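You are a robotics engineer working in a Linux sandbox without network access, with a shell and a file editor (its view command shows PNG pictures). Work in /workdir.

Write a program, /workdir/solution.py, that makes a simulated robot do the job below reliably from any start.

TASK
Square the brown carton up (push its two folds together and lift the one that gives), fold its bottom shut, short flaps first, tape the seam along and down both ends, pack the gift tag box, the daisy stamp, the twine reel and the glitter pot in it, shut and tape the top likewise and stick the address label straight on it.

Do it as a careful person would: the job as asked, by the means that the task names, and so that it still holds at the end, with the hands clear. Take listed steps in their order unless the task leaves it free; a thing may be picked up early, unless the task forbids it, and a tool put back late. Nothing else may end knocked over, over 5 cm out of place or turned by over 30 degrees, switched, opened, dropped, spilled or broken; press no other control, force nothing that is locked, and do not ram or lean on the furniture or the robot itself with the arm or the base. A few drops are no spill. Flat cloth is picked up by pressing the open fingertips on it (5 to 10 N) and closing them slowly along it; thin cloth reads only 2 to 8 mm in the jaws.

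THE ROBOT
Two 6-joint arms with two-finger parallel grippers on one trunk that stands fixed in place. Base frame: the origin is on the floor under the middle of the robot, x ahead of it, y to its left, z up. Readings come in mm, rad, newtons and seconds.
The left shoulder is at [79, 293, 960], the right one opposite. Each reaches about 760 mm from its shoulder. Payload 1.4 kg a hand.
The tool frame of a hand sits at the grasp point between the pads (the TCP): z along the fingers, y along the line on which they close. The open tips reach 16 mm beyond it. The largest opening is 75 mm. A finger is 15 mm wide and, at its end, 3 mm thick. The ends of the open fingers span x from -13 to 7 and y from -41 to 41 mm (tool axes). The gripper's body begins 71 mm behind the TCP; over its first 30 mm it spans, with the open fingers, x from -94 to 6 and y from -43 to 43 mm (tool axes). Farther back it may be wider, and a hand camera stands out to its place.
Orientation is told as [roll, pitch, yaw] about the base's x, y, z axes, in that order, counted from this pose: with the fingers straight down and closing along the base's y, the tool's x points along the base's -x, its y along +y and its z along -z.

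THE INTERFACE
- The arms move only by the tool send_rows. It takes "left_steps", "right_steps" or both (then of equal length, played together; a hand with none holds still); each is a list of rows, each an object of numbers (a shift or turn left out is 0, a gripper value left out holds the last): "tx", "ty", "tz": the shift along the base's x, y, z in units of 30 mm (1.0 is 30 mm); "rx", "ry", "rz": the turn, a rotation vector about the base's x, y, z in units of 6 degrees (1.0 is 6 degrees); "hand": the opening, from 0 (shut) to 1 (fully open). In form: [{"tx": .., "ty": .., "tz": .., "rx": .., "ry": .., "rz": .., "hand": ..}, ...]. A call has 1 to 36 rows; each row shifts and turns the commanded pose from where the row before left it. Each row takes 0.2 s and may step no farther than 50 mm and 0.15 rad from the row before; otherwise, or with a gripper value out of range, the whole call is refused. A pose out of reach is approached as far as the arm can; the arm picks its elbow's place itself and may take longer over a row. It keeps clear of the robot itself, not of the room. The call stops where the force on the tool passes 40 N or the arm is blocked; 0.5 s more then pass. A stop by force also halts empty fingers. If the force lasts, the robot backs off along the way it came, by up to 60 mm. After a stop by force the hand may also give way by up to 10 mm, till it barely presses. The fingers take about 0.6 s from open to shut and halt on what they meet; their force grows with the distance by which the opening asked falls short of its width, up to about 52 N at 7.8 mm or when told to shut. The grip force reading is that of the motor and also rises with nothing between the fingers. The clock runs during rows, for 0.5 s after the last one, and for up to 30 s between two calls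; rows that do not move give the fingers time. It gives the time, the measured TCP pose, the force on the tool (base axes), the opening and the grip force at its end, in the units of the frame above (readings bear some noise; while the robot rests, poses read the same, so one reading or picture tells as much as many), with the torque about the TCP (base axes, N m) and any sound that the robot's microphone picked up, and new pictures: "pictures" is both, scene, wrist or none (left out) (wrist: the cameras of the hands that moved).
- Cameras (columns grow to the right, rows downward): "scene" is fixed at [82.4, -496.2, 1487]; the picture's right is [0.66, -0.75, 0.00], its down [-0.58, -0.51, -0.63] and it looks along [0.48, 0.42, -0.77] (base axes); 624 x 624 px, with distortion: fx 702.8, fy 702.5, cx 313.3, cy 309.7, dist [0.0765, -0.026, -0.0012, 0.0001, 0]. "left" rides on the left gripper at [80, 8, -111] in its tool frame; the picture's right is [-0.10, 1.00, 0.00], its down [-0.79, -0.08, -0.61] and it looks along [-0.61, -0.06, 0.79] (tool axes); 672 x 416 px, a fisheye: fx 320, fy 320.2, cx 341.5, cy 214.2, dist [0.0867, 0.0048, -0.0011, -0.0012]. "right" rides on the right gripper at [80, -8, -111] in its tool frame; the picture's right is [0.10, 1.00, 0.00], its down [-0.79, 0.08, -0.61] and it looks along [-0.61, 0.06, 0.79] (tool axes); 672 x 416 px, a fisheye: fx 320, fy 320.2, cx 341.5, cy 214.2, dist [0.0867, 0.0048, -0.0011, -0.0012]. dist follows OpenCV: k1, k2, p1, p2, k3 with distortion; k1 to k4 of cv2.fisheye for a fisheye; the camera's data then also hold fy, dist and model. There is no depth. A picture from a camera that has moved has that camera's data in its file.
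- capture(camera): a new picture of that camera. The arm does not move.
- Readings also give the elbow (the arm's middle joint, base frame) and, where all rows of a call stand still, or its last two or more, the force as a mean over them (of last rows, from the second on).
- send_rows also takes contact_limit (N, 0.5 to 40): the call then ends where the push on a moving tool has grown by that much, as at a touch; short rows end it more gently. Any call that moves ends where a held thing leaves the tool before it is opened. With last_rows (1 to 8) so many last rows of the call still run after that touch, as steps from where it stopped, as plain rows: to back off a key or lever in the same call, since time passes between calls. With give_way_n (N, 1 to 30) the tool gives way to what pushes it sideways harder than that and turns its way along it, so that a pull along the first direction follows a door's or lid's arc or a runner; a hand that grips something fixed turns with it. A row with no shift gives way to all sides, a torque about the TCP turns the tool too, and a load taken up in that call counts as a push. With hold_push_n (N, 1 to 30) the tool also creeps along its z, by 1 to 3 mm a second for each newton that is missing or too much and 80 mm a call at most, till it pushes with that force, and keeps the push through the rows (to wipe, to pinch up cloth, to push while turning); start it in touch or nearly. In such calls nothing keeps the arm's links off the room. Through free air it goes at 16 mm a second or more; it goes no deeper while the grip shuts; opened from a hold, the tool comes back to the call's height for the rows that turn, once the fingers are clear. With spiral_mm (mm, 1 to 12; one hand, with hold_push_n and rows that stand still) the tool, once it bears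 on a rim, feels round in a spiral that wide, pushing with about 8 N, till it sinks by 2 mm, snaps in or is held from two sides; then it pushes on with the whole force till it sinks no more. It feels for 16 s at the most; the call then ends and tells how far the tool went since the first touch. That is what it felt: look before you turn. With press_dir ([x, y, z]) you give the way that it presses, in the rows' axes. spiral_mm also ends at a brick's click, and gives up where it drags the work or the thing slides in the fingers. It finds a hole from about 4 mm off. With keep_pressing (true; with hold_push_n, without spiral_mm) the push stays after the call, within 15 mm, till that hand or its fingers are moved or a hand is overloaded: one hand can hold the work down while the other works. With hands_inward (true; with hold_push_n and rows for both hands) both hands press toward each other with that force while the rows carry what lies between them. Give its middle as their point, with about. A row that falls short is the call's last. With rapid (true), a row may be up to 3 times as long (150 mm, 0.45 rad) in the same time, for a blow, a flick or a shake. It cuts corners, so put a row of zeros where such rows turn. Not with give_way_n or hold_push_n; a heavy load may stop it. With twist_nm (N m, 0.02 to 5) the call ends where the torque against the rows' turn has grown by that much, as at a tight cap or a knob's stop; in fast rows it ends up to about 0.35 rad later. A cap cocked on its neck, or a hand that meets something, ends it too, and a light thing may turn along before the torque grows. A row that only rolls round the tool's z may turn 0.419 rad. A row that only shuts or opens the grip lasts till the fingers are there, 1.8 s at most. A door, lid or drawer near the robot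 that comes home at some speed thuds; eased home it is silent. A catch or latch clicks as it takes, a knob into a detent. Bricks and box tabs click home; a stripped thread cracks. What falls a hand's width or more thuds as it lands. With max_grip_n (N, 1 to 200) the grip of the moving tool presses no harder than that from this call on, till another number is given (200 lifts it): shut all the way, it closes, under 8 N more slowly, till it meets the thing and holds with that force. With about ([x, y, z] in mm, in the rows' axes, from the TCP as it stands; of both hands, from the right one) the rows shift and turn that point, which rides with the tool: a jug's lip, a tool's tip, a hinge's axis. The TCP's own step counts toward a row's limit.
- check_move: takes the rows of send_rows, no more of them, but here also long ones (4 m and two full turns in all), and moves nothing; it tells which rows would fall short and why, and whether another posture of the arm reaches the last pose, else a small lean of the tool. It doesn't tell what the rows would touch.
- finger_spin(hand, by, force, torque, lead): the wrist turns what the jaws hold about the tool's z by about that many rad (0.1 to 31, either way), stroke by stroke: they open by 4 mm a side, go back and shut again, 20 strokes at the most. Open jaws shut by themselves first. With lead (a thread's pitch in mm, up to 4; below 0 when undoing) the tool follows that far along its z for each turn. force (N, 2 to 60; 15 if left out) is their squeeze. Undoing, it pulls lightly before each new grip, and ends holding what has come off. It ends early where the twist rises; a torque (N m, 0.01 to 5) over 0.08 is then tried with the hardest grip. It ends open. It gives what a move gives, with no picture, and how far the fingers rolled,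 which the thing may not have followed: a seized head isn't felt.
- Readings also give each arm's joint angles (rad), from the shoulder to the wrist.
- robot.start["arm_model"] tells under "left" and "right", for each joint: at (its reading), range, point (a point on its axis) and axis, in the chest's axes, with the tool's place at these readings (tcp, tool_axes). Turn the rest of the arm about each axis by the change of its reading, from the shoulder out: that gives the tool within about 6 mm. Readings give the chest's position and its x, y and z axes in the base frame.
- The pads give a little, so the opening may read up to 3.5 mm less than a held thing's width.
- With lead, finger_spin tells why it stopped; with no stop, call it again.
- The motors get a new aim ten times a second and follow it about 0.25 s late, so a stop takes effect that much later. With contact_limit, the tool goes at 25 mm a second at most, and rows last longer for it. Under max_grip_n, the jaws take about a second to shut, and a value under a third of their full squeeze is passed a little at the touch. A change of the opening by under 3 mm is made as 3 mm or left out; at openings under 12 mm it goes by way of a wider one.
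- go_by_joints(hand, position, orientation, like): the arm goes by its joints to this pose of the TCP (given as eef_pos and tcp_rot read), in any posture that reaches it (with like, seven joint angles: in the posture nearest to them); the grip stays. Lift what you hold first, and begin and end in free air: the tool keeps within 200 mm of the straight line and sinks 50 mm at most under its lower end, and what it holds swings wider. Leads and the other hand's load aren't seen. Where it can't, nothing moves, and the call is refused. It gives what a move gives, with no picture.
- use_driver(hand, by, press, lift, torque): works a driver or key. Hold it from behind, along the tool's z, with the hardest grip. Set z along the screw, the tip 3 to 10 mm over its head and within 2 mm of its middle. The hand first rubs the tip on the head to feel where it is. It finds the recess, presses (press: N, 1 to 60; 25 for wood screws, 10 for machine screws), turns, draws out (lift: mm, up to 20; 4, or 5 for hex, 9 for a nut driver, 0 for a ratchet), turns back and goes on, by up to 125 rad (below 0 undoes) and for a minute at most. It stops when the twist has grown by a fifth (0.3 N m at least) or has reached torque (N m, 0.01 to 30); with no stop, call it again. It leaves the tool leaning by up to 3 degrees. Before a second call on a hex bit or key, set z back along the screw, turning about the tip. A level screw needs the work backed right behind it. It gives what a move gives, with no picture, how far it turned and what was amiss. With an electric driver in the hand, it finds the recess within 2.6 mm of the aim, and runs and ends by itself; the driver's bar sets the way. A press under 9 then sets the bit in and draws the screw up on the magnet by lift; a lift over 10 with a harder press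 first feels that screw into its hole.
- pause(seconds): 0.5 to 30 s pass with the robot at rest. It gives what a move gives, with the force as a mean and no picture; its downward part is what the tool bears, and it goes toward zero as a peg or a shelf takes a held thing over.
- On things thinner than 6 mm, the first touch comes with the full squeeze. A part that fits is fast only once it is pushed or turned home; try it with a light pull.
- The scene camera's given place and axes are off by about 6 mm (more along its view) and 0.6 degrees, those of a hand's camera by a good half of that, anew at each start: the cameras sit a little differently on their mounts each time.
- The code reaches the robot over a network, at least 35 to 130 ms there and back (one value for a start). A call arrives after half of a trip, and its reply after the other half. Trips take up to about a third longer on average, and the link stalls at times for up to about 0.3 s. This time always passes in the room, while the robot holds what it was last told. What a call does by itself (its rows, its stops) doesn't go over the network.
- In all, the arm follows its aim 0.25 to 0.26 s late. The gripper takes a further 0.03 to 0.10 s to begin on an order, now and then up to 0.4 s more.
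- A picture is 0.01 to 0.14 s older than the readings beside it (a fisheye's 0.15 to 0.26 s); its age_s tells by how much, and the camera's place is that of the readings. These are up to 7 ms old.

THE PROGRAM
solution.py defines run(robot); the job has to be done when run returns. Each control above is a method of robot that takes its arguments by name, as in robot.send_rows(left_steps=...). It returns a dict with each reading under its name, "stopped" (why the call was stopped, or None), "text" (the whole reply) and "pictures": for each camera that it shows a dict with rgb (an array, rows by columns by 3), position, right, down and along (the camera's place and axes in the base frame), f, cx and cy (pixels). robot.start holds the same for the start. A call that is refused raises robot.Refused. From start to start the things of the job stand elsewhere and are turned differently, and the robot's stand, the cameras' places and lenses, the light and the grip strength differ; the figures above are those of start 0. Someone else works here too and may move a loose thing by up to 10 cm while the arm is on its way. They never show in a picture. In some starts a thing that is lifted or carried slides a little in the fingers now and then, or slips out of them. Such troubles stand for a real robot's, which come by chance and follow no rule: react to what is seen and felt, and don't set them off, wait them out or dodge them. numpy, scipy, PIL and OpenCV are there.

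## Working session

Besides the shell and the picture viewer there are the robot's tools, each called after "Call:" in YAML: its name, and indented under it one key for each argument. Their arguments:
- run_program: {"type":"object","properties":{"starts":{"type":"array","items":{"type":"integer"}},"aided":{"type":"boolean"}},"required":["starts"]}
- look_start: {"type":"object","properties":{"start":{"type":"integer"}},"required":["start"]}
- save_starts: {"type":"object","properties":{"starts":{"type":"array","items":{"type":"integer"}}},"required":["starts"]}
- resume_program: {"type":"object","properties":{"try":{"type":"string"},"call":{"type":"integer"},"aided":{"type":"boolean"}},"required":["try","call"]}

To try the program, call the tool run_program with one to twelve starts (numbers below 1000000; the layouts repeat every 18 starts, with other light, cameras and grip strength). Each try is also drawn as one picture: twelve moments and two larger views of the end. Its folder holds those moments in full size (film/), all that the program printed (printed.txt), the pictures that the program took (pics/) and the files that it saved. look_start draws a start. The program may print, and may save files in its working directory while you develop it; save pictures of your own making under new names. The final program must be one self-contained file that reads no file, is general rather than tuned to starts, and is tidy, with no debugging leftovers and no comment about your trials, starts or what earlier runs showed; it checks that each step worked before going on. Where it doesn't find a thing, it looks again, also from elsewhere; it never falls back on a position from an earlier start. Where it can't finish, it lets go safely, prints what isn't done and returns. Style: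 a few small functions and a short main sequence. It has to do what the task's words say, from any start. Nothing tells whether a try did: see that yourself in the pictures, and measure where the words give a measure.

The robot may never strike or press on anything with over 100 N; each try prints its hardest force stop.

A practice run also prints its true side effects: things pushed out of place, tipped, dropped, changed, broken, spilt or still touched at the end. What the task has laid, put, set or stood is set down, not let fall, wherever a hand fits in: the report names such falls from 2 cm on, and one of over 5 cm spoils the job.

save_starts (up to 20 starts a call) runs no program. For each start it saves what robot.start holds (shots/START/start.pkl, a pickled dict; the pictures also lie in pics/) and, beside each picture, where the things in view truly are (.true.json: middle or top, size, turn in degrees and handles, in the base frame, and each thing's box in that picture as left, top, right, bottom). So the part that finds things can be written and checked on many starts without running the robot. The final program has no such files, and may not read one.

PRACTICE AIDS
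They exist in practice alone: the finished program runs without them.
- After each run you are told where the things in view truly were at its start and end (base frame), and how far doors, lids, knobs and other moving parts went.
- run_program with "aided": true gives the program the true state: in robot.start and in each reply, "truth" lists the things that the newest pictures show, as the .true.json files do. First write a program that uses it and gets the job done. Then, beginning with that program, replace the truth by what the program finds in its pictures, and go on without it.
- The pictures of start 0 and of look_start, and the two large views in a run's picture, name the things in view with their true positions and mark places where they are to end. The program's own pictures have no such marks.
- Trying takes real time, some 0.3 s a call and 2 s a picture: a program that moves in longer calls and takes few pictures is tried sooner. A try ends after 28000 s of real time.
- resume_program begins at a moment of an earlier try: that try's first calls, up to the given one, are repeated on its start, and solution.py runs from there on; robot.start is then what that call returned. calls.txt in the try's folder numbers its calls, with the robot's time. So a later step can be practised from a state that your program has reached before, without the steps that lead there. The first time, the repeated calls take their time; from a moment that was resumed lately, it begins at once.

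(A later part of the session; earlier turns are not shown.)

Call:
run_program:
  starts: [74,66,95,103,104,55,76,61,63,60,83,70]
  aided: true

```text
start 74: the program ran to its end; ended at 852 s after 379 calls; force stops 0; side effects: none; picture: runs/104_start74/film.png
truly, at the start (base frame, mm): brown carton middle [384.0, -28.0, 742.0], turned -88.0 degrees; gift tag box middle [375.0, 251.0, 758.0], turned -79.0 degrees; brown carton inside top [340.0, -30.0, 818.0], turned -88.0 degrees; daisy stamp middle [307.0, 159.0, 756.0], turned -79.0 degrees; twine reel middle [291.0, 241.0, 761.0], turned -79.0 degrees; glitter pot middle [391.0, 167.0, 761.0], turned -79.0 degrees; address label middle [511.0, 186.0, 815.0], turned -90.0 degrees; brown carton left bottom flap middle [298.0, -1.0, 748.0], turned to 0.0 degrees (shut 90.0, open 0.0); brown carton front bottom flap middle [295.0, -31.0, 742.0], turned to 0.0 degrees (shut 90.0, open 0.0); picking tray middle [340.0, 208.0, 746.0], turned -79.0 degrees; brown carton left wall middle [383.0, 2.0, 748.0], turned to 2.0 degrees (shut 90.0, open 0.0); brown carton back bottom flap middle [300.0, -181.0, 751.0], turned to 0.0 degrees (shut 90.0, open 0.0); brown carton right bottom flap middle [305.0, -211.0, 744.0], turned to -0.0 degrees (shut 90.0, open 0.0); brown carton back wall middle [389.0, -178.0, 751.0], turned to 178.0 degrees (shut 90.0, open 0.0); brown carton right wall middle [390.0, -209.0, 744.0], turned to 2.0 degrees (shut 90.0, open 0.0); label feeder middle [537.0, 186.0, 777.0], turned -90.0 degrees
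truly, at the end (base frame, mm): brown carton middle [407.0, -180.0, 866.0], turned -40.0 degrees; gift tag box middle [375.0, 251.0, 758.0], turned -79.0 degrees; daisy stamp middle [307.0, 159.0, 756.0], turned -79.0 degrees; twine reel middle [291.0, 241.0, 761.0], turned -79.0 degrees; glitter pot middle [391.0, 167.0, 761.0], turned -79.0 degrees; address label middle [511.0, 186.0, 815.0], turned -90.0 degrees; brown carton front bottom flap middle [418.0, -167.0, 951.0], turned to 26.3 degrees (shut 90.0, open 0.0); brown carton left bottom flap middle [405.0, -80.0, 914.0], turned to 89.6 degrees (shut 90.0, open 0.0); brown carton left wall middle [377.0, -54.0, 866.0], turned to 87.7 degrees (shut 90.0, open 0.0); brown carton back bottom flap middle [510.0, -66.0, 955.0], turned to 0.0 degrees (shut 90.0, open 0.0); brown carton right bottom flap middle [512.0, -166.0, 916.0], turned to 86.4 degrees (shut 90.0, open 0.0); brown carton left top flap middle [376.0, -54.0, 782.0], turned to -1.1 degrees (shut 90.0, open 0.0); brown carton back wall middle [510.0, -66.0, 866.0], turned to 92.3 degrees (shut 90.0, open 0.0); brown carton front top flap middle [408.0, -179.0, 778.0], turned to 1.1 degrees (shut 90.0, open 0.0); brown carton right wall middle [541.0, -191.0, 866.0], turned to 87.7 degrees (shut 90.0, open 0.0); brown carton back top flap middle [510.0, -66.0, 778.0], turned to 0.7 degrees (shut 90.0, open 0.0)
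truly, parts that move: brown carton left bottom flap turns from 90 (shut) to 0 (open) degrees: 0 at the start, -4.6 to 150.9 on the way, 89.6 at the end; brown carton front bottom flap turns from 90 (shut) to 0 (open) degrees: 0 at the start, -1.4 to 47.9 on the way, 26.3 at the end; brown carton left wall turns from 90 (shut) to 0 (open) degrees: 2 at the start, 2 to 135 on the way, 87.7 at the end; brown carton back bottom flap turns from 90 (shut) to 0 (open) degrees: 0 at the start, -18.2 to 10.2 on the way, 0 at the end; brown carton right bottom flap turns from 90 (shut) to 0 (open) degrees: -0 at the start, -5.2 to 145.7 on the way, 86.4 at the end; brown carton back wall turns from 90 (shut) to 0 (open) degrees: 178 at the start, 45 to 178 on the way, 92.3 at the end; brown carton right wall turns from 90 (shut) to 0 (open) degrees: 2 at the start, 2 to 135 on the way, 87.7 at the end; brown carton left top flap turns from 90 (shut) to 0 (open) degrees: 0 at the start, -1.4 to 0 on the way, -1.1 at the end
Trouble: a long flap did not stay bent.
Trouble: a long flap did not stay bent.
Trouble: the fingers missed the flap.
Trouble: a long flap did not stay bent.
Trouble: the fingers missed the flap.
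exit at 6

start 66: the program ran to its end; ended at 2094 s after 1013 calls; force stops 0; side effects: none; picture: runs/104_start66/film.png
truly, at the start (base frame, mm): brown carton middle [379.0, -20.0, 742.0], turned -110.0 degrees; gift tag box middle [380.0, 258.0, 758.0], turned -97.0 degrees; brown carton inside top [337.0, -5.0, 818.0], turned -110.0 degrees; daisy stamp middle [288.0, 191.0, 756.0], turned -97.0 degrees; twine reel middle [298.0, 274.0, 761.0], turned -97.0 degrees; glitter pot middle [371.0, 173.0, 761.0], turned -97.0 degrees; address label middle [522.0, 217.0, 815.0], turned -85.0 degrees; brown carton back bottom flap middle [244.0, -131.0, 751.0], turned to 0.0 degrees (shut 90.0, open 0.0); brown carton front bottom flap middle [296.0, 10.0, 742.0], turned to 0.0 degrees (shut 90.0, open 0.0); brown carton left bottom flap middle [309.0, 37.0, 748.0], turned to 0.0 degrees (shut 90.0, open 0.0); brown carton right bottom flap middle [238.0, -161.0, 744.0], turned to -0.0 degrees (shut 90.0, open 0.0); brown carton back wall middle [328.0, -161.0, 751.0], turned to 178.0 degrees (shut 90.0, open 0.0); picking tray middle [335.0, 228.0, 746.0], turned -97.0 degrees; brown carton left wall middle [389.0, 8.0, 748.0], turned to 2.0 degrees (shut 90.0, open 0.0); brown carton right wall middle [317.0, -190.0, 744.0], turned to 2.0 degrees (shut 90.0, open 0.0); brown carton back top flap middle [411.0, -192.0, 751.0], turned to 0.0 degrees (shut 90.0, open 0.0)
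truly, at the end (base frame, mm): brown carton middle [500.0, -61.0, 792.0], turned -40.0 degrees; address label middle [472.0, -92.0, 845.0], turned -129.0 degrees; picking tray middle [335.0, 228.0, 746.0], turned -97.0 degrees
truly, parts that move: brown carton back bottom flap turns from 90 (shut) to 0 (open) degrees: 0 at the start, -17.6 to 90.4 on the way, 89.9 at the end; brown carton front bottom flap turns from 90 (shut) to 0 (open) degrees: 0 at the start, -3 to 90.5 on the way, 90 at the end; brown carton left bottom flap turns from 90 (shut) to 0 (open) degrees: 0 at the start, -1.9 to 161.5 on the way, 89.7 at the end; brown carton right bottom flap turns from 90 (shut) to 0 (open) degrees: -0 at the start, -0.6 to 145.6 on the way, 89.9 at the end; brown carton back wall turns from 90 (shut) to 0 (open) degrees: 178 at the start, 45 to 178 on the way, 90.3 at the end; brown carton left wall turns from 90 (shut) to 0 (open) degrees: 2 at the start, 2 to 135 on the way, 89.7 at the end; brown carton right wall turns from 90 (shut) to 0 (open) degrees: 2 at the start, 2 to 135 on the way, 89.7 at the end; brown carton back top flap turns from 90 (shut) to 0 (open) degrees: 0 at the start, -10.9 to 90.3 on the way, 89.8 at the end
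Trouble: the carton did not turn over.
done up to 15

start 95: the program ran to its end; ended at 1234 s after 608 calls; force stops 0; side effects: none; picture: runs/104_start95/film.png
truly, at the start (base frame, mm): brown carton middle [495.0, 227.0, 742.0], turned -59.0 degrees; gift tag box middle [295.0, 446.0, 758.0], turned -56.0 degrees; brown carton inside top [456.0, 204.0, 818.0], turned -59.0 degrees; daisy stamp middle [270.0, 335.0, 756.0], turned -56.0 degrees; twine reel middle [222.0, 404.0, 761.0], turned -56.0 degrees; glitter pot middle [344.0, 376.0, 761.0], turned -56.0 degrees; address label middle [430.0, 505.0, 815.0], turned -49.0 degrees; picking tray middle [281.0, 393.0, 746.0], turned -56.0 degrees; label feeder middle [450.0, 522.0, 777.0], turned -49.0 degrees; brown carton left wall middle [479.0, 253.0, 748.0], turned to 2.0 degrees (shut 90.0, open 0.0); brown carton left bottom flap middle [406.0, 209.0, 748.0], turned to 0.0 degrees (shut 90.0, open 0.0); brown carton front bottom flap middle [418.0, 181.0, 742.0], turned to 0.0 degrees (shut 90.0, open 0.0); brown carton back bottom flap middle [495.0, 53.0, 751.0], turned to 0.0 degrees (shut 90.0, open 0.0); brown carton left top flap middle [552.0, 296.0, 748.0], turned to 0.0 degrees (shut 90.0, open 0.0); brown carton right bottom flap middle [514.0, 29.0, 744.0], turned to -0.0 degrees (shut 90.0, open 0.0); brown carton front top flap middle [571.0, 272.0, 742.0], turned to 0.0 degrees (shut 90.0, open 0.0)
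truly, at the end (base frame, mm): brown carton middle [442.0, 62.0, 866.0], turned -19.0 degrees; gift tag box middle [295.0, 446.0, 758.0], turned -56.0 degrees; brown carton inside top [467.0, 134.0, 911.0], turned -19.0 degrees; daisy stamp middle [270.0, 335.0, 756.0], turned -56.0 degrees; twine reel middle [222.0, 404.0, 761.0], turned -56.0 degrees; glitter pot middle [344.0, 376.0, 761.0], turned -56.0 degrees; address label middle [430.0, 505.0, 815.0], turned -49.0 degrees; blue tape gun middle [653.0, -54.0, 769.0], turned 31.0 degrees; brown carton right top flap middle [568.0, 99.0, 782.0], turned to 0.8 degrees (shut 90.0, open 0.0); brown carton right wall middle [569.0, 99.0, 866.0], turned to 89.1 degrees (shut 90.0, open 0.0); brown carton front top flap middle [442.0, 62.0, 778.0], turned to 0.9 degrees (shut 90.0, open 0.0); brown carton right bottom flap middle [533.0, 112.0, 910.0], turned to 94.6 degrees (shut 90.0, open 0.0); brown carton front bottom flap middle [447.0, 76.0, 952.0], turned to 23.9 degrees (shut 90.0, open 0.0); picking tray middle [281.0, 393.0, 746.0], turned -56.0 degrees; brown carton back top flap middle [494.0, 206.0, 778.0], turned to 0.4 degrees (shut 90.0, open 0.0); brown carton back wall middle [494.0, 206.0, 866.0], turned to 90.9 degrees (shut 90.0, open 0.0)
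truly, parts that move: brown carton left wall turns from 90 (shut) to 0 (open) degrees: 2 at the start, 2 to 135 on the way, 89.1 at the end; brown carton left bottom flap turns from 90 (shut) to 0 (open) degrees: 0 at the start, -9.4 to 141.9 on the way, 84.9 at the end; brown carton front bottom flap turns from 90 (shut) to 0 (open) degrees: 0 at the start, -2.3 to 47.1 on the way, 23.9 at the end; brown carton back bottom flap turns from 90 (shut) to 0 (open) degrees: 0 at the start, -10.4 to 48.8 on the way, 26.4 at the end; brown carton left top flap turns from 90 (shut) to 0 (open) degrees: 0 at the start, -1.1 to 0 on the way, -0.9 at the end; brown carton right bottom flap turns from 90 (shut) to 0 (open) degrees: -0 at the start, -5 to 157.7 on the way, 94.6 at the end; brown carton front top flap turns from 90 (shut) to 0 (open) degrees: 0 at the start, -1.1 to 1.8 on the way, 0.9 at the end; brown carton back wall turns from 90 (shut) to 0 (open) degrees: 178 at the start, 45 to 178 on the way, 90.9 at the end
Trouble: the left hand cannot get at its work.
Trouble: the left hand cannot get at its work.
Trouble: the left hand cannot get at its work.
Trouble: the left hand cannot get at its work.
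Trouble: a hand was stopped: stopped in row 5 (right hand): the held thing left the tool; the commanded pose is now the measured one.
exit at 6

start 103: the program ran to its end; ended at 793 s after 352 calls; force stops 0; side effects: none; picture: runs/104_start103/film.png
truly, at the start (base frame, mm): brown carton middle [458.0, 199.0, 742.0], turned -38.0 degrees; gift tag box middle [281.0, 420.0, 758.0], turned -63.0 degrees; brown carton inside top [431.0, 164.0, 818.0], turned -38.0 degrees; daisy stamp middle [242.0, 313.0, 756.0], turned -63.0 degrees; twine reel middle [203.0, 388.0, 761.0], turned -63.0 degrees; glitter pot middle [320.0, 345.0, 761.0], turned -63.0 degrees; address label middle [387.0, 496.0, 815.0], turned -54.0 degrees; brown carton left bottom flap middle [382.0, 151.0, 748.0], turned to 0.0 degrees (shut 90.0, open 0.0); brown carton front bottom flap middle [403.0, 129.0, 742.0], turned to 0.0 degrees (shut 90.0, open 0.0); picking tray middle [260.0, 370.0, 746.0], turned -63.0 degrees; label feeder middle [408.0, 511.0, 777.0], turned -54.0 degrees; brown carton left wall middle [434.0, 218.0, 748.0], turned to 2.0 degrees (shut 90.0, open 0.0); brown carton back bottom flap middle [522.0, 37.0, 751.0], turned to 0.0 degrees (shut 90.0, open 0.0); brown carton left top flap middle [487.0, 285.0, 748.0], turned to 0.0 degrees (shut 90.0, open 0.0); brown carton right bottom flap middle [548.0, 22.0, 744.0], turned to -0.0 degrees (shut 90.0, open 0.0); brown carton front top flap middle [513.0, 269.0, 742.0], turned to 0.0 degrees (shut 90.0, open 0.0)
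truly, at the end (base frame, mm): brown carton middle [426.0, 2.0, 866.0], turned -20.0 degrees; gift tag box middle [281.0, 420.0, 758.0], turned -63.0 degrees; brown carton inside top [453.0, 74.0, 911.0], turned -20.0 degrees; daisy stamp middle [242.0, 313.0, 756.0], turned -63.0 degrees; twine reel middle [203.0, 388.0, 761.0], turned -63.0 degrees; glitter pot middle [320.0, 345.0, 761.0], turned -63.0 degrees; address label middle [387.0, 496.0, 815.0], turned -54.0 degrees; picking tray middle [260.0, 370.0, 746.0], turned -63.0 degrees; label feeder middle [408.0, 511.0, 777.0], turned -54.0 degrees; brown carton left wall middle [356.0, 111.0, 866.0], turned to 87.4 degrees (shut 90.0, open 0.0); yellow t-shirt middle [355.0, 730.0, 778.0], its own corners (two of the hem, then the upper outer ends) [[447.0, 685.0, 747.0], [384.0, 752.0, 745.0], [358.0, 830.0, 748.0], [312.0, 639.0, 745.0]], the middle of its top edge [260.0, 769.0, 755.0], 23% lying open; brown carton back bottom flap middle [487.0, 146.0, 955.0], turned to -3.4 degrees (shut 90.0, open 0.0); brown carton left bottom flap middle [391.0, 96.0, 917.0], turned to 84.7 degrees (shut 90.0, open 0.0); sorting tub middle [346.0, 724.0, 770.0], turned 45.0 degrees; brown carton back wall middle [486.0, 144.0, 866.0], turned to 92.6 degrees (shut 90.0, open 0.0); brown carton left top flap middle [355.0, 111.0, 782.0], turned to -1.1 degrees (shut 90.0, open 0.0)
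truly, parts that move: brown carton left bottom flap turns from 90 (shut) to 0 (open) degrees: 0 at the start, -9 to 143.6 on the way, 84.7 at the end; brown carton front bottom flap turns from 90 (shut) to 0 (open) degrees: 0 at the start, -0.9 to 0.4 on the way, -0.9 at the end; brown carton left wall turns from 90 (shut) to 0 (open) degrees: 2 at the start, 2 to 135 on the way, 87.4 at the end; brown carton back bottom flap turns from 90 (shut) to 0 (open) degrees: 0 at the start, -12.5 to 0.2 on the way, -3.4 at the end; brown carton left top flap turns from 90 (shut) to 0 (open) degrees: 0 at the start, -1.3 to 0 on the way, -1.1 at the end; brown carton right bottom flap turns from 90 (shut) to 0 (open) degrees: -0 at the start, -11.8 to 159 on the way, 93 at the end; brown carton front top flap turns from 90 (shut) to 0 (open) degrees: 0 at the start, -0.1 to 1.6 on the way, 0.9 at the end; brown carton back wall turns from 90 (shut) to 0 (open) degrees: 178 at the start, 45 to 178 on the way, 92.6 at the end
Trouble: a hand was stopped: stopped in row 4 (right hand): the held thing left the tool; the commanded pose is now the measured one.
Trouble: the right hand cannot get at its work.
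Trouble: there is no place where the hands can do the work.
Trouble: there is no place where the hands can do the work.
Trouble: there is no place where the hands can do the work.
exit at 6

start 104: the program ran to its end; ended at 893 s after 427 calls; force stops 0; side effects: order gun was pushed out of place; picture: runs/104_start104/film.png
truly, at the start (base frame, mm): brown carton middle [506.0, 237.0, 742.0], turned -45.0 degrees; gift tag box middle [291.0, 447.0, 758.0], turned -45.0 degrees; brown carton inside top [474.0, 205.0, 818.0], turned -45.0 degrees; daisy stamp middle [286.0, 333.0, 756.0], turned -45.0 degrees; twine reel middle [227.0, 392.0, 761.0], turned -45.0 degrees; glitter pot middle [351.0, 387.0, 761.0], turned -45.0 degrees; address label middle [441.0, 519.0, 815.0], turned -45.0 degrees; picking tray middle [286.0, 392.0, 746.0], turned -45.0 degrees; brown carton left bottom flap middle [424.0, 198.0, 748.0], turned to 0.0 degrees (shut 90.0, open 0.0); brown carton front bottom flap middle [443.0, 174.0, 742.0], turned to 0.0 degrees (shut 90.0, open 0.0); brown carton left wall middle [484.0, 258.0, 748.0], turned to 2.0 degrees (shut 90.0, open 0.0); label feeder middle [460.0, 537.0, 777.0], turned -45.0 degrees; brown carton back bottom flap middle [549.0, 68.0, 751.0], turned to 0.0 degrees (shut 90.0, open 0.0); brown carton left top flap middle [544.0, 318.0, 748.0], turned to 0.0 degrees (shut 90.0, open 0.0); brown carton right bottom flap middle [573.0, 50.0, 744.0], turned to -0.0 degrees (shut 90.0, open 0.0); brown carton front top flap middle [568.0, 300.0, 742.0], turned to 0.0 degrees (shut 90.0, open 0.0)
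truly, at the end (base frame, mm): brown carton middle [453.0, 66.0, 866.0], turned -18.0 degrees; gift tag box middle [291.0, 447.0, 758.0], turned -45.0 degrees; brown carton inside top [477.0, 139.0, 911.0], turned -18.0 degrees; daisy stamp middle [286.0, 333.0, 756.0], turned -45.0 degrees; twine reel middle [227.0, 392.0, 761.0], turned -45.0 degrees; glitter pot middle [351.0, 387.0, 761.0], turned -45.0 degrees; address label middle [441.0, 519.0, 815.0], turned -45.0 degrees; picking tray middle [286.0, 392.0, 746.0], turned -45.0 degrees; brown carton left wall middle [377.0, 172.0, 866.0], turned to 88.6 degrees (shut 90.0, open 0.0); label feeder middle [460.0, 537.0, 777.0], turned -45.0 degrees; brown carton left bottom flap middle [413.0, 159.0, 916.0], turned to 86.1 degrees (shut 90.0, open 0.0); brown carton back bottom flap middle [498.0, 196.0, 951.0], turned to 26.1 degrees (shut 90.0, open 0.0); brown carton back wall middle [504.0, 212.0, 866.0], turned to 91.4 degrees (shut 90.0, open 0.0); brown carton left top flap middle [376.0, 172.0, 782.0], turned to -1.1 degrees (shut 90.0, open 0.0); brown carton front bottom flap middle [458.0, 82.0, 952.0], turned to 25.0 degrees (shut 90.0, open 0.0); yellow t-shirt middle [391.0, 766.0, 778.0], its own corners (two of the hem, then the upper outer ends) [[482.0, 720.0, 747.0], [419.0, 788.0, 745.0], [393.0, 865.0, 748.0], [347.0, 674.0, 745.0]], the middle of its top edge [295.0, 804.0, 755.0], 23% lying open
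truly, parts that move: brown carton left bottom flap turns from 90 (shut) to 0 (open) degrees: 0 at the start, -9.9 to 145.1 on the way, 86.1 at the end; brown carton front bottom flap turns from 90 (shut) to 0 (open) degrees: 0 at the start, -2.5 to 47.3 on the way, 25 at the end; brown carton left wall turns from 90 (shut) to 0 (open) degrees: 2 at the start, 2 to 135 on the way, 88.6 at the end; brown carton back bottom flap turns from 90 (shut) to 0 (open) degrees: 0 at the start, -12.8 to 48.4 on the way, 26.1 at the end; brown carton left top flap turns from 90 (shut) to 0 (open) degrees: 0 at the start, -1.3 to 0 on the way, -1.1 at the end; brown carton right bottom flap turns from 90 (shut) to 0 (open) degrees: -0 at the start, -4.7 to 151.8 on the way, 90.7 at the end; brown carton front top flap turns from 90 (shut) to 0 (open) degrees: 0 at the start, -0.8 to 2.2 on the way, 0.4 at the end; brown carton back top flap turns from 90 (shut) to 0 (open) degrees: 0 at the start, -0.1 to 2.6 on the way, 1.2 at the end
Trouble: the right arm could not be measured against the mat.
Trouble: the right hand cannot get at its work.
Trouble: the left hand cannot get at its work.
Trouble: the left hand cannot get at its work.
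Trouble: the left hand cannot get at its work.
exit at 6

start 55: the program ran to its end; ended at 1233 s after 549 calls; force stops 0; side effects: none; picture: runs/104_start55/film.png
truly, at the start (base frame, mm): brown carton middle [378.0, -112.0, 742.0], turned -97.0 degrees; gift tag box middle [372.0, 210.0, 758.0], turned -90.0 degrees; brown carton inside top [334.0, -106.0, 818.0], turned -97.0 degrees; daisy stamp middle [288.0, 133.0, 756.0], turned -90.0 degrees; twine reel middle [288.0, 217.0, 761.0], turned -90.0 degrees; glitter pot middle [372.0, 125.0, 761.0], turned -90.0 degrees; address label middle [505.0, 145.0, 815.0], turned -94.0 degrees; picking tray middle [330.0, 175.0, 746.0], turned -90.0 degrees; label feeder middle [531.0, 143.0, 777.0], turned -94.0 degrees; brown carton left bottom flap middle [297.0, -72.0, 748.0], turned to 0.0 degrees (shut 90.0, open 0.0); brown carton front bottom flap middle [290.0, -101.0, 742.0], turned to 0.0 degrees (shut 90.0, open 0.0); brown carton left wall middle [381.0, -82.0, 748.0], turned to 2.0 degrees (shut 90.0, open 0.0); brown carton back bottom flap middle [272.0, -250.0, 751.0], turned to 0.0 degrees (shut 90.0, open 0.0); brown carton back wall middle [360.0, -261.0, 751.0], turned to 178.0 degrees (shut 90.0, open 0.0); brown carton right bottom flap middle [273.0, -281.0, 744.0], turned to -0.0 degrees (shut 90.0, open 0.0); brown carton left top flap middle [466.0, -92.0, 748.0], turned to 0.0 degrees (shut 90.0, open 0.0)
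truly, at the end (base frame, mm): brown carton middle [489.0, -200.0, 792.0], turned -89.0 degrees; gift tag box middle [342.0, 208.0, 758.0], turned -89.0 degrees; daisy stamp middle [288.0, 133.0, 756.0], turned -90.0 degrees; twine reel middle [288.0, 217.0, 761.0], turned -90.0 degrees; glitter pot middle [372.0, 125.0, 761.0], turned -90.0 degrees; address label middle [505.0, 145.0, 815.0], turned -94.0 degrees; picking tray middle [330.0, 175.0, 746.0], turned -90.0 degrees; label feeder middle [531.0, 143.0, 777.0], turned -94.0 degrees
truly, parts that move: brown carton left bottom flap turns from 90 (shut) to 0 (open) degrees: 0 at the start, -2.5 to 156.1 on the way, 89.9 at the end; brown carton front bottom flap turns from 90 (shut) to 0 (open) degrees: 0 at the start, -1.8 to 90.5 on the way, 90.2 at the end; brown carton left wall turns from 90 (shut) to 0 (open) degrees: 2 at the start, 2 to 135 on the way, 88.9 at the end; brown carton back bottom flap turns from 90 (shut) to 0 (open) degrees: 0 at the start, -13.7 to 90.5 on the way, 89.9 at the end; brown carton back wall turns from 90 (shut) to 0 (open) degrees: 178 at the start, 45 to 178 on the way, 91.1 at the end; brown carton right bottom flap turns from 90 (shut) to 0 (open) degrees: -0 at the start, -4.5 to 143.4 on the way, 89.9 at the end; brown carton left top flap turns from 90 (shut) to 0 (open) degrees: 0 at the start, -1.4 to 0.8 on the way, 0.8 at the end; brown carton front top flap turns from 90 (shut) to 0 (open) degrees: 0 at the start, -4.3 to 8.3 on the way, 1.1 at the end
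Trouble: the carton did not turn over.
Trouble: the left hand cannot get at its work.
Trouble: there is no place where the hands can do the work.
Trouble: there is no place where the hands can do the work.
Trouble: there is no place where the hands can do the work.
exit at 9

start 76: the program ran to its end; ended at 2185 s after 1045 calls; force stops 0; side effects: none; picture: runs/104_start76/film.png
truly, at the start (base frame, mm): gift tag box middle [542.0, 148.0, 758.0], turned -107.0 degrees; brown carton inside top [484.0, -104.0, 818.0], turned -114.0 degrees; daisy stamp middle [439.0, 100.0, 756.0], turned -107.0 degrees; twine reel middle [464.0, 180.0, 761.0], turned -107.0 degrees; glitter pot middle [516.0, 67.0, 761.0], turned -107.0 degrees; address label middle [681.0, 104.0, 815.0], turned -82.0 degrees; brown carton back bottom flap middle [382.0, -223.0, 751.0], turned to 0.0 degrees (shut 90.0, open 0.0); brown carton front bottom flap middle [444.0, -86.0, 742.0], turned to 0.0 degrees (shut 90.0, open 0.0); brown carton left bottom flap middle [460.0, -60.0, 748.0], turned to 0.0 degrees (shut 90.0, open 0.0); brown carton right bottom flap middle [373.0, -252.0, 744.0], turned to -0.0 degrees (shut 90.0, open 0.0); brown carton back wall middle [463.0, -259.0, 751.0], turned to 178.0 degrees (shut 90.0, open 0.0); brown carton left wall middle [537.0, -95.0, 748.0], turned to 2.0 degrees (shut 90.0, open 0.0); brown carton right wall middle [450.0, -287.0, 744.0], turned to 2.0 degrees (shut 90.0, open 0.0); picking tray middle [491.0, 127.0, 746.0], turned -107.0 degrees; brown carton back top flap middle [544.0, -296.0, 751.0], turned to 0.0 degrees (shut 90.0, open 0.0); brown carton front top flap middle [606.0, -159.0, 742.0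], turned to 0.0 degrees (shut 90.0, open 0.0)
truly, at the end (base frame, mm): brown carton middle [511.0, -62.0, 792.0], turned -40.0 degrees; address label middle [486.0, -93.0, 845.0], turned -130.0 degrees; picking tray middle [491.0, 127.0, 746.0], turned -107.0 degrees
truly, parts that move: brown carton back bottom flap turns from 90 (shut) to 0 (open) degrees: 0 at the start, -25.7 to 90.4 on the way, 89.9 at the end; brown carton front bottom flap turns from 90 (shut) to 0 (open) degrees: 0 at the start, -2.2 to 90.5 on the way, 89.9 at the end; brown carton left bottom flap turns from 90 (shut) to 0 (open) degrees: 0 at the start, -3.7 to 160.9 on the way, 89.7 at the end; brown carton right bottom flap turns from 90 (shut) to 0 (open) degrees: -0 at the start, -5.8 to 146.5 on the way, 89.7 at the end; brown carton back wall turns from 90 (shut) to 0 (open) degrees: 178 at the start, 45 to 178 on the way, 92.3 at the end; brown carton left wall turns from 90 (shut) to 0 (open) degrees: 2 at the start, 2 to 135 on the way, 87.7 at the end; brown carton right wall turns from 90 (shut) to 0 (open) degrees: 2 at the start, 2 to 135 on the way, 87.7 at the end; brown carton back top flap turns from 90 (shut) to 0 (open) degrees: 0 at the start, -11.6 to 90.4 on the way, 89.7 at the end
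Trouble: the carton did not turn over.
Trouble: the right hand cannot get at its work.
done up to 15

start 61: the program ran to its end; ended at 2103 s after 1074 calls; force stops 1, the hardest at 40 N; side effects: none; picture: runs/104_start61/film.png
truly, at the start (base frame, mm): gift tag box middle [474.0, 161.0, 758.0], turned -95.0 degrees; brown carton inside top [447.0, -120.0, 818.0], turned -104.0 degrees; daisy stamp middle [383.0, 92.0, 756.0], turned -95.0 degrees; twine reel middle [391.0, 176.0, 761.0], turned -95.0 degrees; glitter pot middle [466.0, 76.0, 761.0], turned -95.0 degrees; address label middle [606.0, 95.0, 815.0], turned -85.0 degrees; picking tray middle [429.0, 130.0, 746.0], turned -95.0 degrees; brown carton front bottom flap middle [405.0, -109.0, 742.0], turned to 0.0 degrees (shut 90.0, open 0.0); brown carton left bottom flap middle [416.0, -81.0, 748.0], turned to 0.0 degrees (shut 90.0, open 0.0); brown carton back bottom flap middle [368.0, -255.0, 751.0], turned to 0.0 degrees (shut 90.0, open 0.0); brown carton right bottom flap middle [364.0, -285.0, 744.0], turned to -0.0 degrees (shut 90.0, open 0.0); brown carton left wall middle [498.0, -102.0, 748.0], turned to 2.0 degrees (shut 90.0, open 0.0); brown carton back wall middle [454.0, -276.0, 751.0], turned to 178.0 degrees (shut 90.0, open 0.0); brown carton right wall middle [446.0, -306.0, 744.0], turned to 2.0 degrees (shut 90.0, open 0.0); brown carton left top flap middle [580.0, -123.0, 748.0], turned to 0.0 degrees (shut 90.0, open 0.0); brown carton front top flap middle [577.0, -153.0, 742.0], turned to 0.0 degrees (shut 90.0, open 0.0)
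truly, at the end (base frame, mm): brown carton middle [500.0, -60.0, 792.0], turned -41.0 degrees; address label middle [470.0, -99.0, 845.0], turned -130.0 degrees; picking tray middle [429.0, 130.0, 746.0], turned -95.0 degrees
truly, parts that move: brown carton front bottom flap turns from 90 (shut) to 0 (open) degrees: 0 at the start, -2.6 to 90.5 on the way, 90 at the end; brown carton left bottom flap turns from 90 (shut) to 0 (open) degrees: 0 at the start, -1.5 to 159.3 on the way, 89.7 at the end; brown carton back bottom flap turns from 90 (shut) to 0 (open) degrees: 0 at the start, -13.3 to 90.4 on the way, 90 at the end; brown carton right bottom flap turns from 90 (shut) to 0 (open) degrees: -0 at the start, -4.8 to 144.7 on the way, 89.9 at the end; brown carton left wall turns from 90 (shut) to 0 (open) degrees: 2 at the start, 2 to 135 on the way, 88 at the end; brown carton back wall turns from 90 (shut) to 0 (open) degrees: 178 at the start, 45 to 178 on the way, 92 at the end; brown carton right wall turns from 90 (shut) to 0 (open) degrees: 2 at the start, 2 to 135 on the way, 88 at the end; brown carton left top flap turns from 90 (shut) to 0 (open) degrees: 0 at the start, -1.4 to 149.2 on the way, 90 at the end
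Trouble: a hand was stopped: stopped in row 7 (left hand): the force on the tool passed its limit at 40 N (the readings are from after the stop); the commanded pose is now the measured one.
Trouble: the left hand cannot get at its work.
Trouble: a long flap sprang back.
done up to 15

start 63: the program ran to its end; ended at 1047 s after 509 calls; force stops 0; side effects: none; picture: runs/104_start63/film.png
truly, at the start (base frame, mm): gift tag box middle [422.0, 210.0, 758.0], turned -90.0 degrees; brown carton inside top [398.0, -69.0, 818.0], turned -111.0 degrees; daisy stamp middle [338.0, 133.0, 756.0], turned -90.0 degrees; twine reel middle [338.0, 217.0, 761.0], turned -90.0 degrees; glitter pot middle [422.0, 125.0, 761.0], turned -90.0 degrees; address label middle [558.0, 164.0, 815.0], turned -104.0 degrees; brown carton back bottom flap middle [303.0, -193.0, 751.0], turned to 0.0 degrees (shut 90.0, open 0.0); brown carton front bottom flap middle [356.0, -53.0, 742.0], turned to 0.0 degrees (shut 90.0, open 0.0); brown carton left bottom flap middle [370.0, -26.0, 748.0], turned to 0.0 degrees (shut 90.0, open 0.0); brown carton right bottom flap middle [296.0, -223.0, 744.0], turned to -0.0 degrees (shut 90.0, open 0.0); brown carton back wall middle [386.0, -225.0, 751.0], turned to 178.0 degrees (shut 90.0, open 0.0); brown carton left wall middle [450.0, -56.0, 748.0], turned to 2.0 degrees (shut 90.0, open 0.0); brown carton right wall middle [375.0, -253.0, 744.0], turned to 2.0 degrees (shut 90.0, open 0.0); picking tray middle [380.0, 175.0, 746.0], turned -90.0 degrees; brown carton back top flap middle [469.0, -256.0, 751.0], turned to 0.0 degrees (shut 90.0, open 0.0); brown carton front top flap middle [522.0, -116.0,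 742.0], turned to 0.0 degrees (shut 90.0, open 0.0)
truly, at the end (base frame, mm): brown carton middle [322.0, -274.0, 866.0], turned -41.0 degrees; gift tag box middle [422.0, 210.0, 758.0], turned -90.0 degrees; brown carton inside top [372.0, -216.0, 911.0], turned -41.0 degrees; daisy stamp middle [338.0, 133.0, 756.0], turned -90.0 degrees; twine reel middle [338.0, 217.0, 761.0], turned -90.0 degrees; glitter pot middle [422.0, 125.0, 761.0], turned -90.0 degrees; address label middle [558.0, 164.0, 815.0], turned -104.0 degrees; brown carton back wall middle [423.0, -158.0, 866.0], turned to 90.5 degrees (shut 90.0, open 0.0); brown carton back bottom flap middle [398.0, -187.0, 917.0], turned to 90.1 degrees (shut 90.0, open 0.0); brown carton left bottom flap middle [320.0, -171.0, 913.0], turned to 90.4 degrees (shut 90.0, open 0.0); brown carton right bottom flap middle [425.0, -261.0, 913.0], turned to 89.9 degrees (shut 90.0, open 0.0); brown carton front bottom flap middle [347.0, -245.0, 917.0], turned to 90.2 degrees (shut 90.0, open 0.0); brown carton back top flap middle [424.0, -157.0, 778.0], turned to -1.2 degrees (shut 90.0, open 0.0); brown carton left wall middle [292.0, -146.0, 866.0], turned to 89.5 degrees (shut 90.0, open 0.0); brown carton right wall middle [453.0, -286.0, 866.0], turned to 89.5 degrees (shut 90.0, open 0.0); brown carton left top flap middle [291.0, -146.0, 782.0], turned to -1.0 degrees (shut 90.0, open 0.0)
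truly, parts that move: brown carton back bottom flap turns from 90 (shut) to 0 (open) degrees: 0 at the start, -16.5 to 90.4 on the way, 90.1 at the end; brown carton front bottom flap turns from 90 (shut) to 0 (open) degrees: 0 at the start, -1.5 to 90.4 on the way, 90.2 at the end; brown carton left bottom flap turns from 90 (shut) to 0 (open) degrees: 0 at the start, -1.6 to 153.8 on the way, 90.4 at the end; brown carton right bottom flap turns from 90 (shut) to 0 (open) degrees: -0 at the start, -5.2 to 142.5 on the way, 89.9 at the end; brown carton back wall turns from 90 (shut) to 0 (open) degrees: 178 at the start, 45 to 178 on the way, 90.5 at the end; brown carton left wall turns from 90 (shut) to 0 (open) degrees: 2 at the start, 2 to 135 on the way, 89.5 at the end; brown carton right wall turns from 90 (shut) to 0 (open) degrees: 2 at the start, 2 to 135 on the way, 89.5 at the end; brown carton back top flap turns from 90 (shut) to 0 (open) degrees: 0 at the start, -1.4 to 6.1 on the way, -1.2 at the end
Trouble: the fingers missed the flap.
Trouble: the fingers missed the flap.
Trouble: the fingers missed the flap.
Trouble: the fingers missed the flap.
Trouble: the fingers missed the flap.
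exit at 8

start 60: the program ran to its end; ended at 1117 s after 485 calls; force stops 0; side effects: carton front bottom is still touched; picture: runs/104_start60/film.png
truly, at the start (base frame, mm): brown carton middle [406.0, -82.0, 742.0], turned -81.0 degrees; gift tag box middle [422.0, 210.0, 758.0], turned -90.0 degrees; brown carton inside top [362.0, -89.0, 818.0], turned -81.0 degrees; daisy stamp middle [338.0, 133.0, 756.0], turned -90.0 degrees; twine reel middle [338.0, 217.0, 761.0], turned -90.0 degrees; glitter pot middle [422.0, 125.0, 761.0], turned -90.0 degrees; address label middle [556.0, 171.0, 815.0], turned -91.0 degrees; brown carton left bottom flap middle [318.0, -65.0, 748.0], turned to 0.0 degrees (shut 90.0, open 0.0); brown carton front bottom flap middle [319.0, -96.0, 742.0], turned to 0.0 degrees (shut 90.0, open 0.0); brown carton left wall middle [402.0, -52.0, 748.0], turned to 2.0 degrees (shut 90.0, open 0.0); picking tray middle [380.0, 175.0, 746.0], turned -90.0 degrees; brown carton back bottom flap middle [342.0, -244.0, 751.0], turned to 0.0 degrees (shut 90.0, open 0.0); brown carton back wall middle [430.0, -230.0, 751.0], turned to 178.0 degrees (shut 90.0, open 0.0); brown carton left top flap middle [485.0, -39.0, 748.0], turned to 0.0 degrees (shut 90.0, open 0.0); brown carton right bottom flap middle [351.0, -273.0, 744.0], turned to -0.0 degrees (shut 90.0, open 0.0); brown carton front top flap middle [494.0, -68.0, 742.0], turned to 0.0 degrees (shut 90.0, open 0.0)
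truly, at the end (base frame, mm): brown carton middle [516.0, -101.0, 866.0], turned -13.0 degrees; gift tag box middle [422.0, 210.0, 758.0], turned -90.0 degrees; brown carton inside top [533.0, -26.0, 910.0], turned -13.0 degrees; daisy stamp middle [338.0, 133.0, 756.0], turned -90.0 degrees; twine reel middle [338.0, 217.0, 761.0], turned -90.0 degrees; glitter pot middle [422.0, 125.0, 761.0], turned -90.0 degrees; address label middle [556.0, 171.0, 815.0], turned -91.0 degrees; brown carton left bottom flap middle [468.0, -12.0, 912.0], turned to 90.0 degrees (shut 90.0, open 0.0); brown carton left wall middle [431.0, -3.0, 866.0], turned to 88.3 degrees (shut 90.0, open 0.0); brown carton front bottom flap middle [525.0, -63.0, 916.0], turned to 90.3 degrees (shut 90.0, open 0.0); brown carton back bottom flap middle [546.0, 11.0, 916.0], turned to 89.9 degrees (shut 90.0, open 0.0); brown carton left top flap middle [430.0, -4.0, 781.0], turned to -1.2 degrees (shut 90.0, open 0.0); brown carton back wall middle [554.0, 48.0, 865.0], turned to 91.7 degrees (shut 90.0, open 0.0); brown carton right bottom flap middle [603.0, -40.0, 912.0], turned to 90.0 degrees (shut 90.0, open 0.0); brown carton front top flap middle [516.0, -103.0, 778.0], turned to -1.9 degrees (shut 90.0, open 0.0); brown carton back top flap middle [552.0, 39.0, 777.0], turned to 13.0 degrees (shut 90.0, open 0.0)
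truly, parts that move: brown carton left bottom flap turns from 90 (shut) to 0 (open) degrees: 0 at the start, -2.3 to 150.2 on the way, 90 at the end; brown carton front bottom flap turns from 90 (shut) to 0 (open) degrees: 0 at the start, -2.9 to 90.3 on the way, 90.3 at the end; brown carton left wall turns from 90 (shut) to 0 (open) degrees: 2 at the start, 2 to 135 on the way, 88.3 at the end; brown carton back bottom flap turns from 90 (shut) to 0 (open) degrees: 0 at the start, -12.3 to 90.4 on the way, 89.9 at the end; brown carton back wall turns from 90 (shut) to 0 (open) degrees: 178 at the start, 45 to 178 on the way, 91.7 at the end; brown carton left top flap turns from 90 (shut) to 0 (open) degrees: 0 at the start, -1.5 to 0 on the way, -1.2 at the end; brown carton right bottom flap turns from 90 (shut) to 0 (open) degrees: -0 at the start, -0.2 to 145.1 on the way, 90 at the end; brown carton front top flap turns from 90 (shut) to 0 (open) degrees: 0 at the start, -3.1 to 10.1 on the way, -1.9 at the end
Trouble: the fingers missed the flap.
Trouble: the fingers missed the flap.
Trouble: the fingers missed the flap.
Trouble: the fingers missed the flap.
Trouble: the fingers missed the flap.
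exit at 9

start 83: the program ran to its end; ended at 2066 s after 987 calls; force stops 0; side effects: none; picture: runs/104_start83/film.png
truly, at the start (base frame, mm): gift tag box middle [532.0, 205.0, 758.0], turned -84.0 degrees; brown carton inside top [474.0, -84.0, 818.0], turned -86.0 degrees; daisy stamp middle [457.0, 120.0, 756.0], turned -84.0 degrees; twine reel middle [448.0, 203.0, 761.0], turned -84.0 degrees; glitter pot middle [541.0, 121.0, 761.0], turned -84.0 degrees; address label middle [663.0, 162.0, 815.0], turned -94.0 degrees; brown carton left bottom flap middle [432.0, -57.0, 748.0], turned to 0.0 degrees (shut 90.0, open 0.0); brown carton front bottom flap middle [430.0, -87.0, 742.0], turned to 0.0 degrees (shut 90.0, open 0.0); brown carton back bottom flap middle [439.0, -236.0, 751.0], turned to 0.0 degrees (shut 90.0, open 0.0); brown carton left wall middle [516.0, -51.0, 748.0], turned to 2.0 degrees (shut 90.0, open 0.0); brown carton right bottom flap middle [445.0, -266.0, 744.0], turned to -0.0 degrees (shut 90.0, open 0.0); brown carton back wall middle [528.0, -231.0, 751.0], turned to 178.0 degrees (shut 90.0, open 0.0); picking tray middle [494.0, 166.0, 746.0], turned -84.0 degrees; brown carton right wall middle [530.0, -261.0, 744.0], turned to 2.0 degrees (shut 90.0, open 0.0); brown carton left top flap middle [601.0, -46.0, 748.0], turned to 0.0 degrees (shut 90.0, open 0.0); brown carton front top flap middle [607.0, -75.0, 742.0], turned to 0.0 degrees (shut 90.0, open 0.0)
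truly, at the end (base frame, mm): brown carton middle [501.0, -61.0, 792.0], turned -39.0 degrees; address label middle [475.0, -93.0, 845.0], turned -128.0 degrees; picking tray middle [494.0, 166.0, 746.0], turned -84.0 degrees
truly, parts that move: brown carton left bottom flap turns from 90 (shut) to 0 (open) degrees: 0 at the start, -1.9 to 148.9 on the way, 89.7 at the end; brown carton front bottom flap turns from 90 (shut) to 0 (open) degrees: 0 at the start, -1.8 to 90.3 on the way, 90 at the end; brown carton back bottom flap turns from 90 (shut) to 0 (open) degrees: 0 at the start, -10.9 to 90.3 on the way, 90 at the end; brown carton left wall turns from 90 (shut) to 0 (open) degrees: 2 at the start, 2 to 135 on the way, 88.9 at the end; brown carton right bottom flap turns from 90 (shut) to 0 (open) degrees: -0 at the start, -0.9 to 144.4 on the way, 89.7 at the end; brown carton back wall turns from 90 (shut) to 0 (open) degrees: 178 at the start, 45 to 178 on the way, 91.1 at the end; brown carton right wall turns from 90 (shut) to 0 (open) degrees: 2 at the start, 2 to 135 on the way, 88.9 at the end; brown carton left top flap turns from 90 (shut) to 0 (open) degrees: 0 at the start, -1.4 to 146.9 on the way, 90 at the end
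done up to 15

start 70: the program ran to its end; ended at 1717 s after 861 calls; force stops 0; side effects: none; picture: runs/104_start70/film.png
truly, at the start (base frame, mm): brown carton middle [425.0, -140.0, 742.0], turned -90.0 degrees; gift tag box middle [422.0, 160.0, 758.0], turned -90.0 degrees; brown carton inside top [380.0, -140.0, 818.0], turned -90.0 degrees; daisy stamp middle [338.0, 83.0, 756.0], turned -90.0 degrees; twine reel middle [338.0, 167.0, 761.0], turned -90.0 degrees; glitter pot middle [422.0, 75.0, 761.0], turned -90.0 degrees; address label middle [579.0, 105.0, 815.0], turned -90.0 degrees; brown carton front bottom flap middle [336.0, -140.0, 742.0], turned to 0.0 degrees (shut 90.0, open 0.0); brown carton left bottom flap middle [340.0, -110.0, 748.0], turned to 0.0 degrees (shut 90.0, open 0.0); picking tray middle [380.0, 125.0, 746.0], turned -90.0 degrees; brown carton left wall middle [425.0, -110.0, 748.0], turned to 2.0 degrees (shut 90.0, open 0.0); brown carton back bottom flap middle [336.0, -290.0, 751.0], turned to 0.0 degrees (shut 90.0, open 0.0); brown carton back wall middle [425.0, -290.0, 751.0], turned to 178.0 degrees (shut 90.0, open 0.0); brown carton right bottom flap middle [340.0, -320.0, 744.0], turned to -0.0 degrees (shut 90.0, open 0.0); brown carton right wall middle [425.0, -320.0, 744.0], turned to 2.0 degrees (shut 90.0, open 0.0); brown carton left top flap middle [510.0, -110.0, 748.0], turned to 0.0 degrees (shut 90.0, open 0.0)
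truly, at the end (base frame, mm): brown carton middle [546.0, -80.0, 792.0], turned -46.0 degrees; address label middle [513.0, -115.0, 845.0], turned -137.0 degrees; picking tray middle [380.0, 125.0, 746.0], turned -90.0 degrees
truly, parts that move: brown carton front bottom flap turns from 90 (shut) to 0 (open) degrees: 0 at the start, -0.9 to 90.3 on the way, 90.1 at the end; brown carton left bottom flap turns from 90 (shut) to 0 (open) degrees: 0 at the start, -1.8 to 146.9 on the way, 89.7 at the end; brown carton left wall turns from 90 (shut) to 0 (open) degrees: 2 at the start, 2 to 135 on the way, 88.3 at the end; brown carton back bottom flap turns from 90 (shut) to 0 (open) degrees: 0 at the start, -12 to 90.3 on the way, 89.9 at the end; brown carton back wall turns from 90 (shut) to 0 (open) degrees: 178 at the start, 45 to 178 on the way, 91.7 at the end; brown carton right bottom flap turns from 90 (shut) to 0 (open) degrees: -0 at the start, -0.5 to 145.6 on the way, 89.8 at the end; brown carton right wall turns from 90 (shut) to 0 (open) degrees: 2 at the start, 2 to 135 on the way, 88.3 at the end; brown carton left top flap turns from 90 (shut) to 0 (open) degrees: 0 at the start, -1.4 to 153.3 on the way, 90.1 at the end
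done up to 15
```

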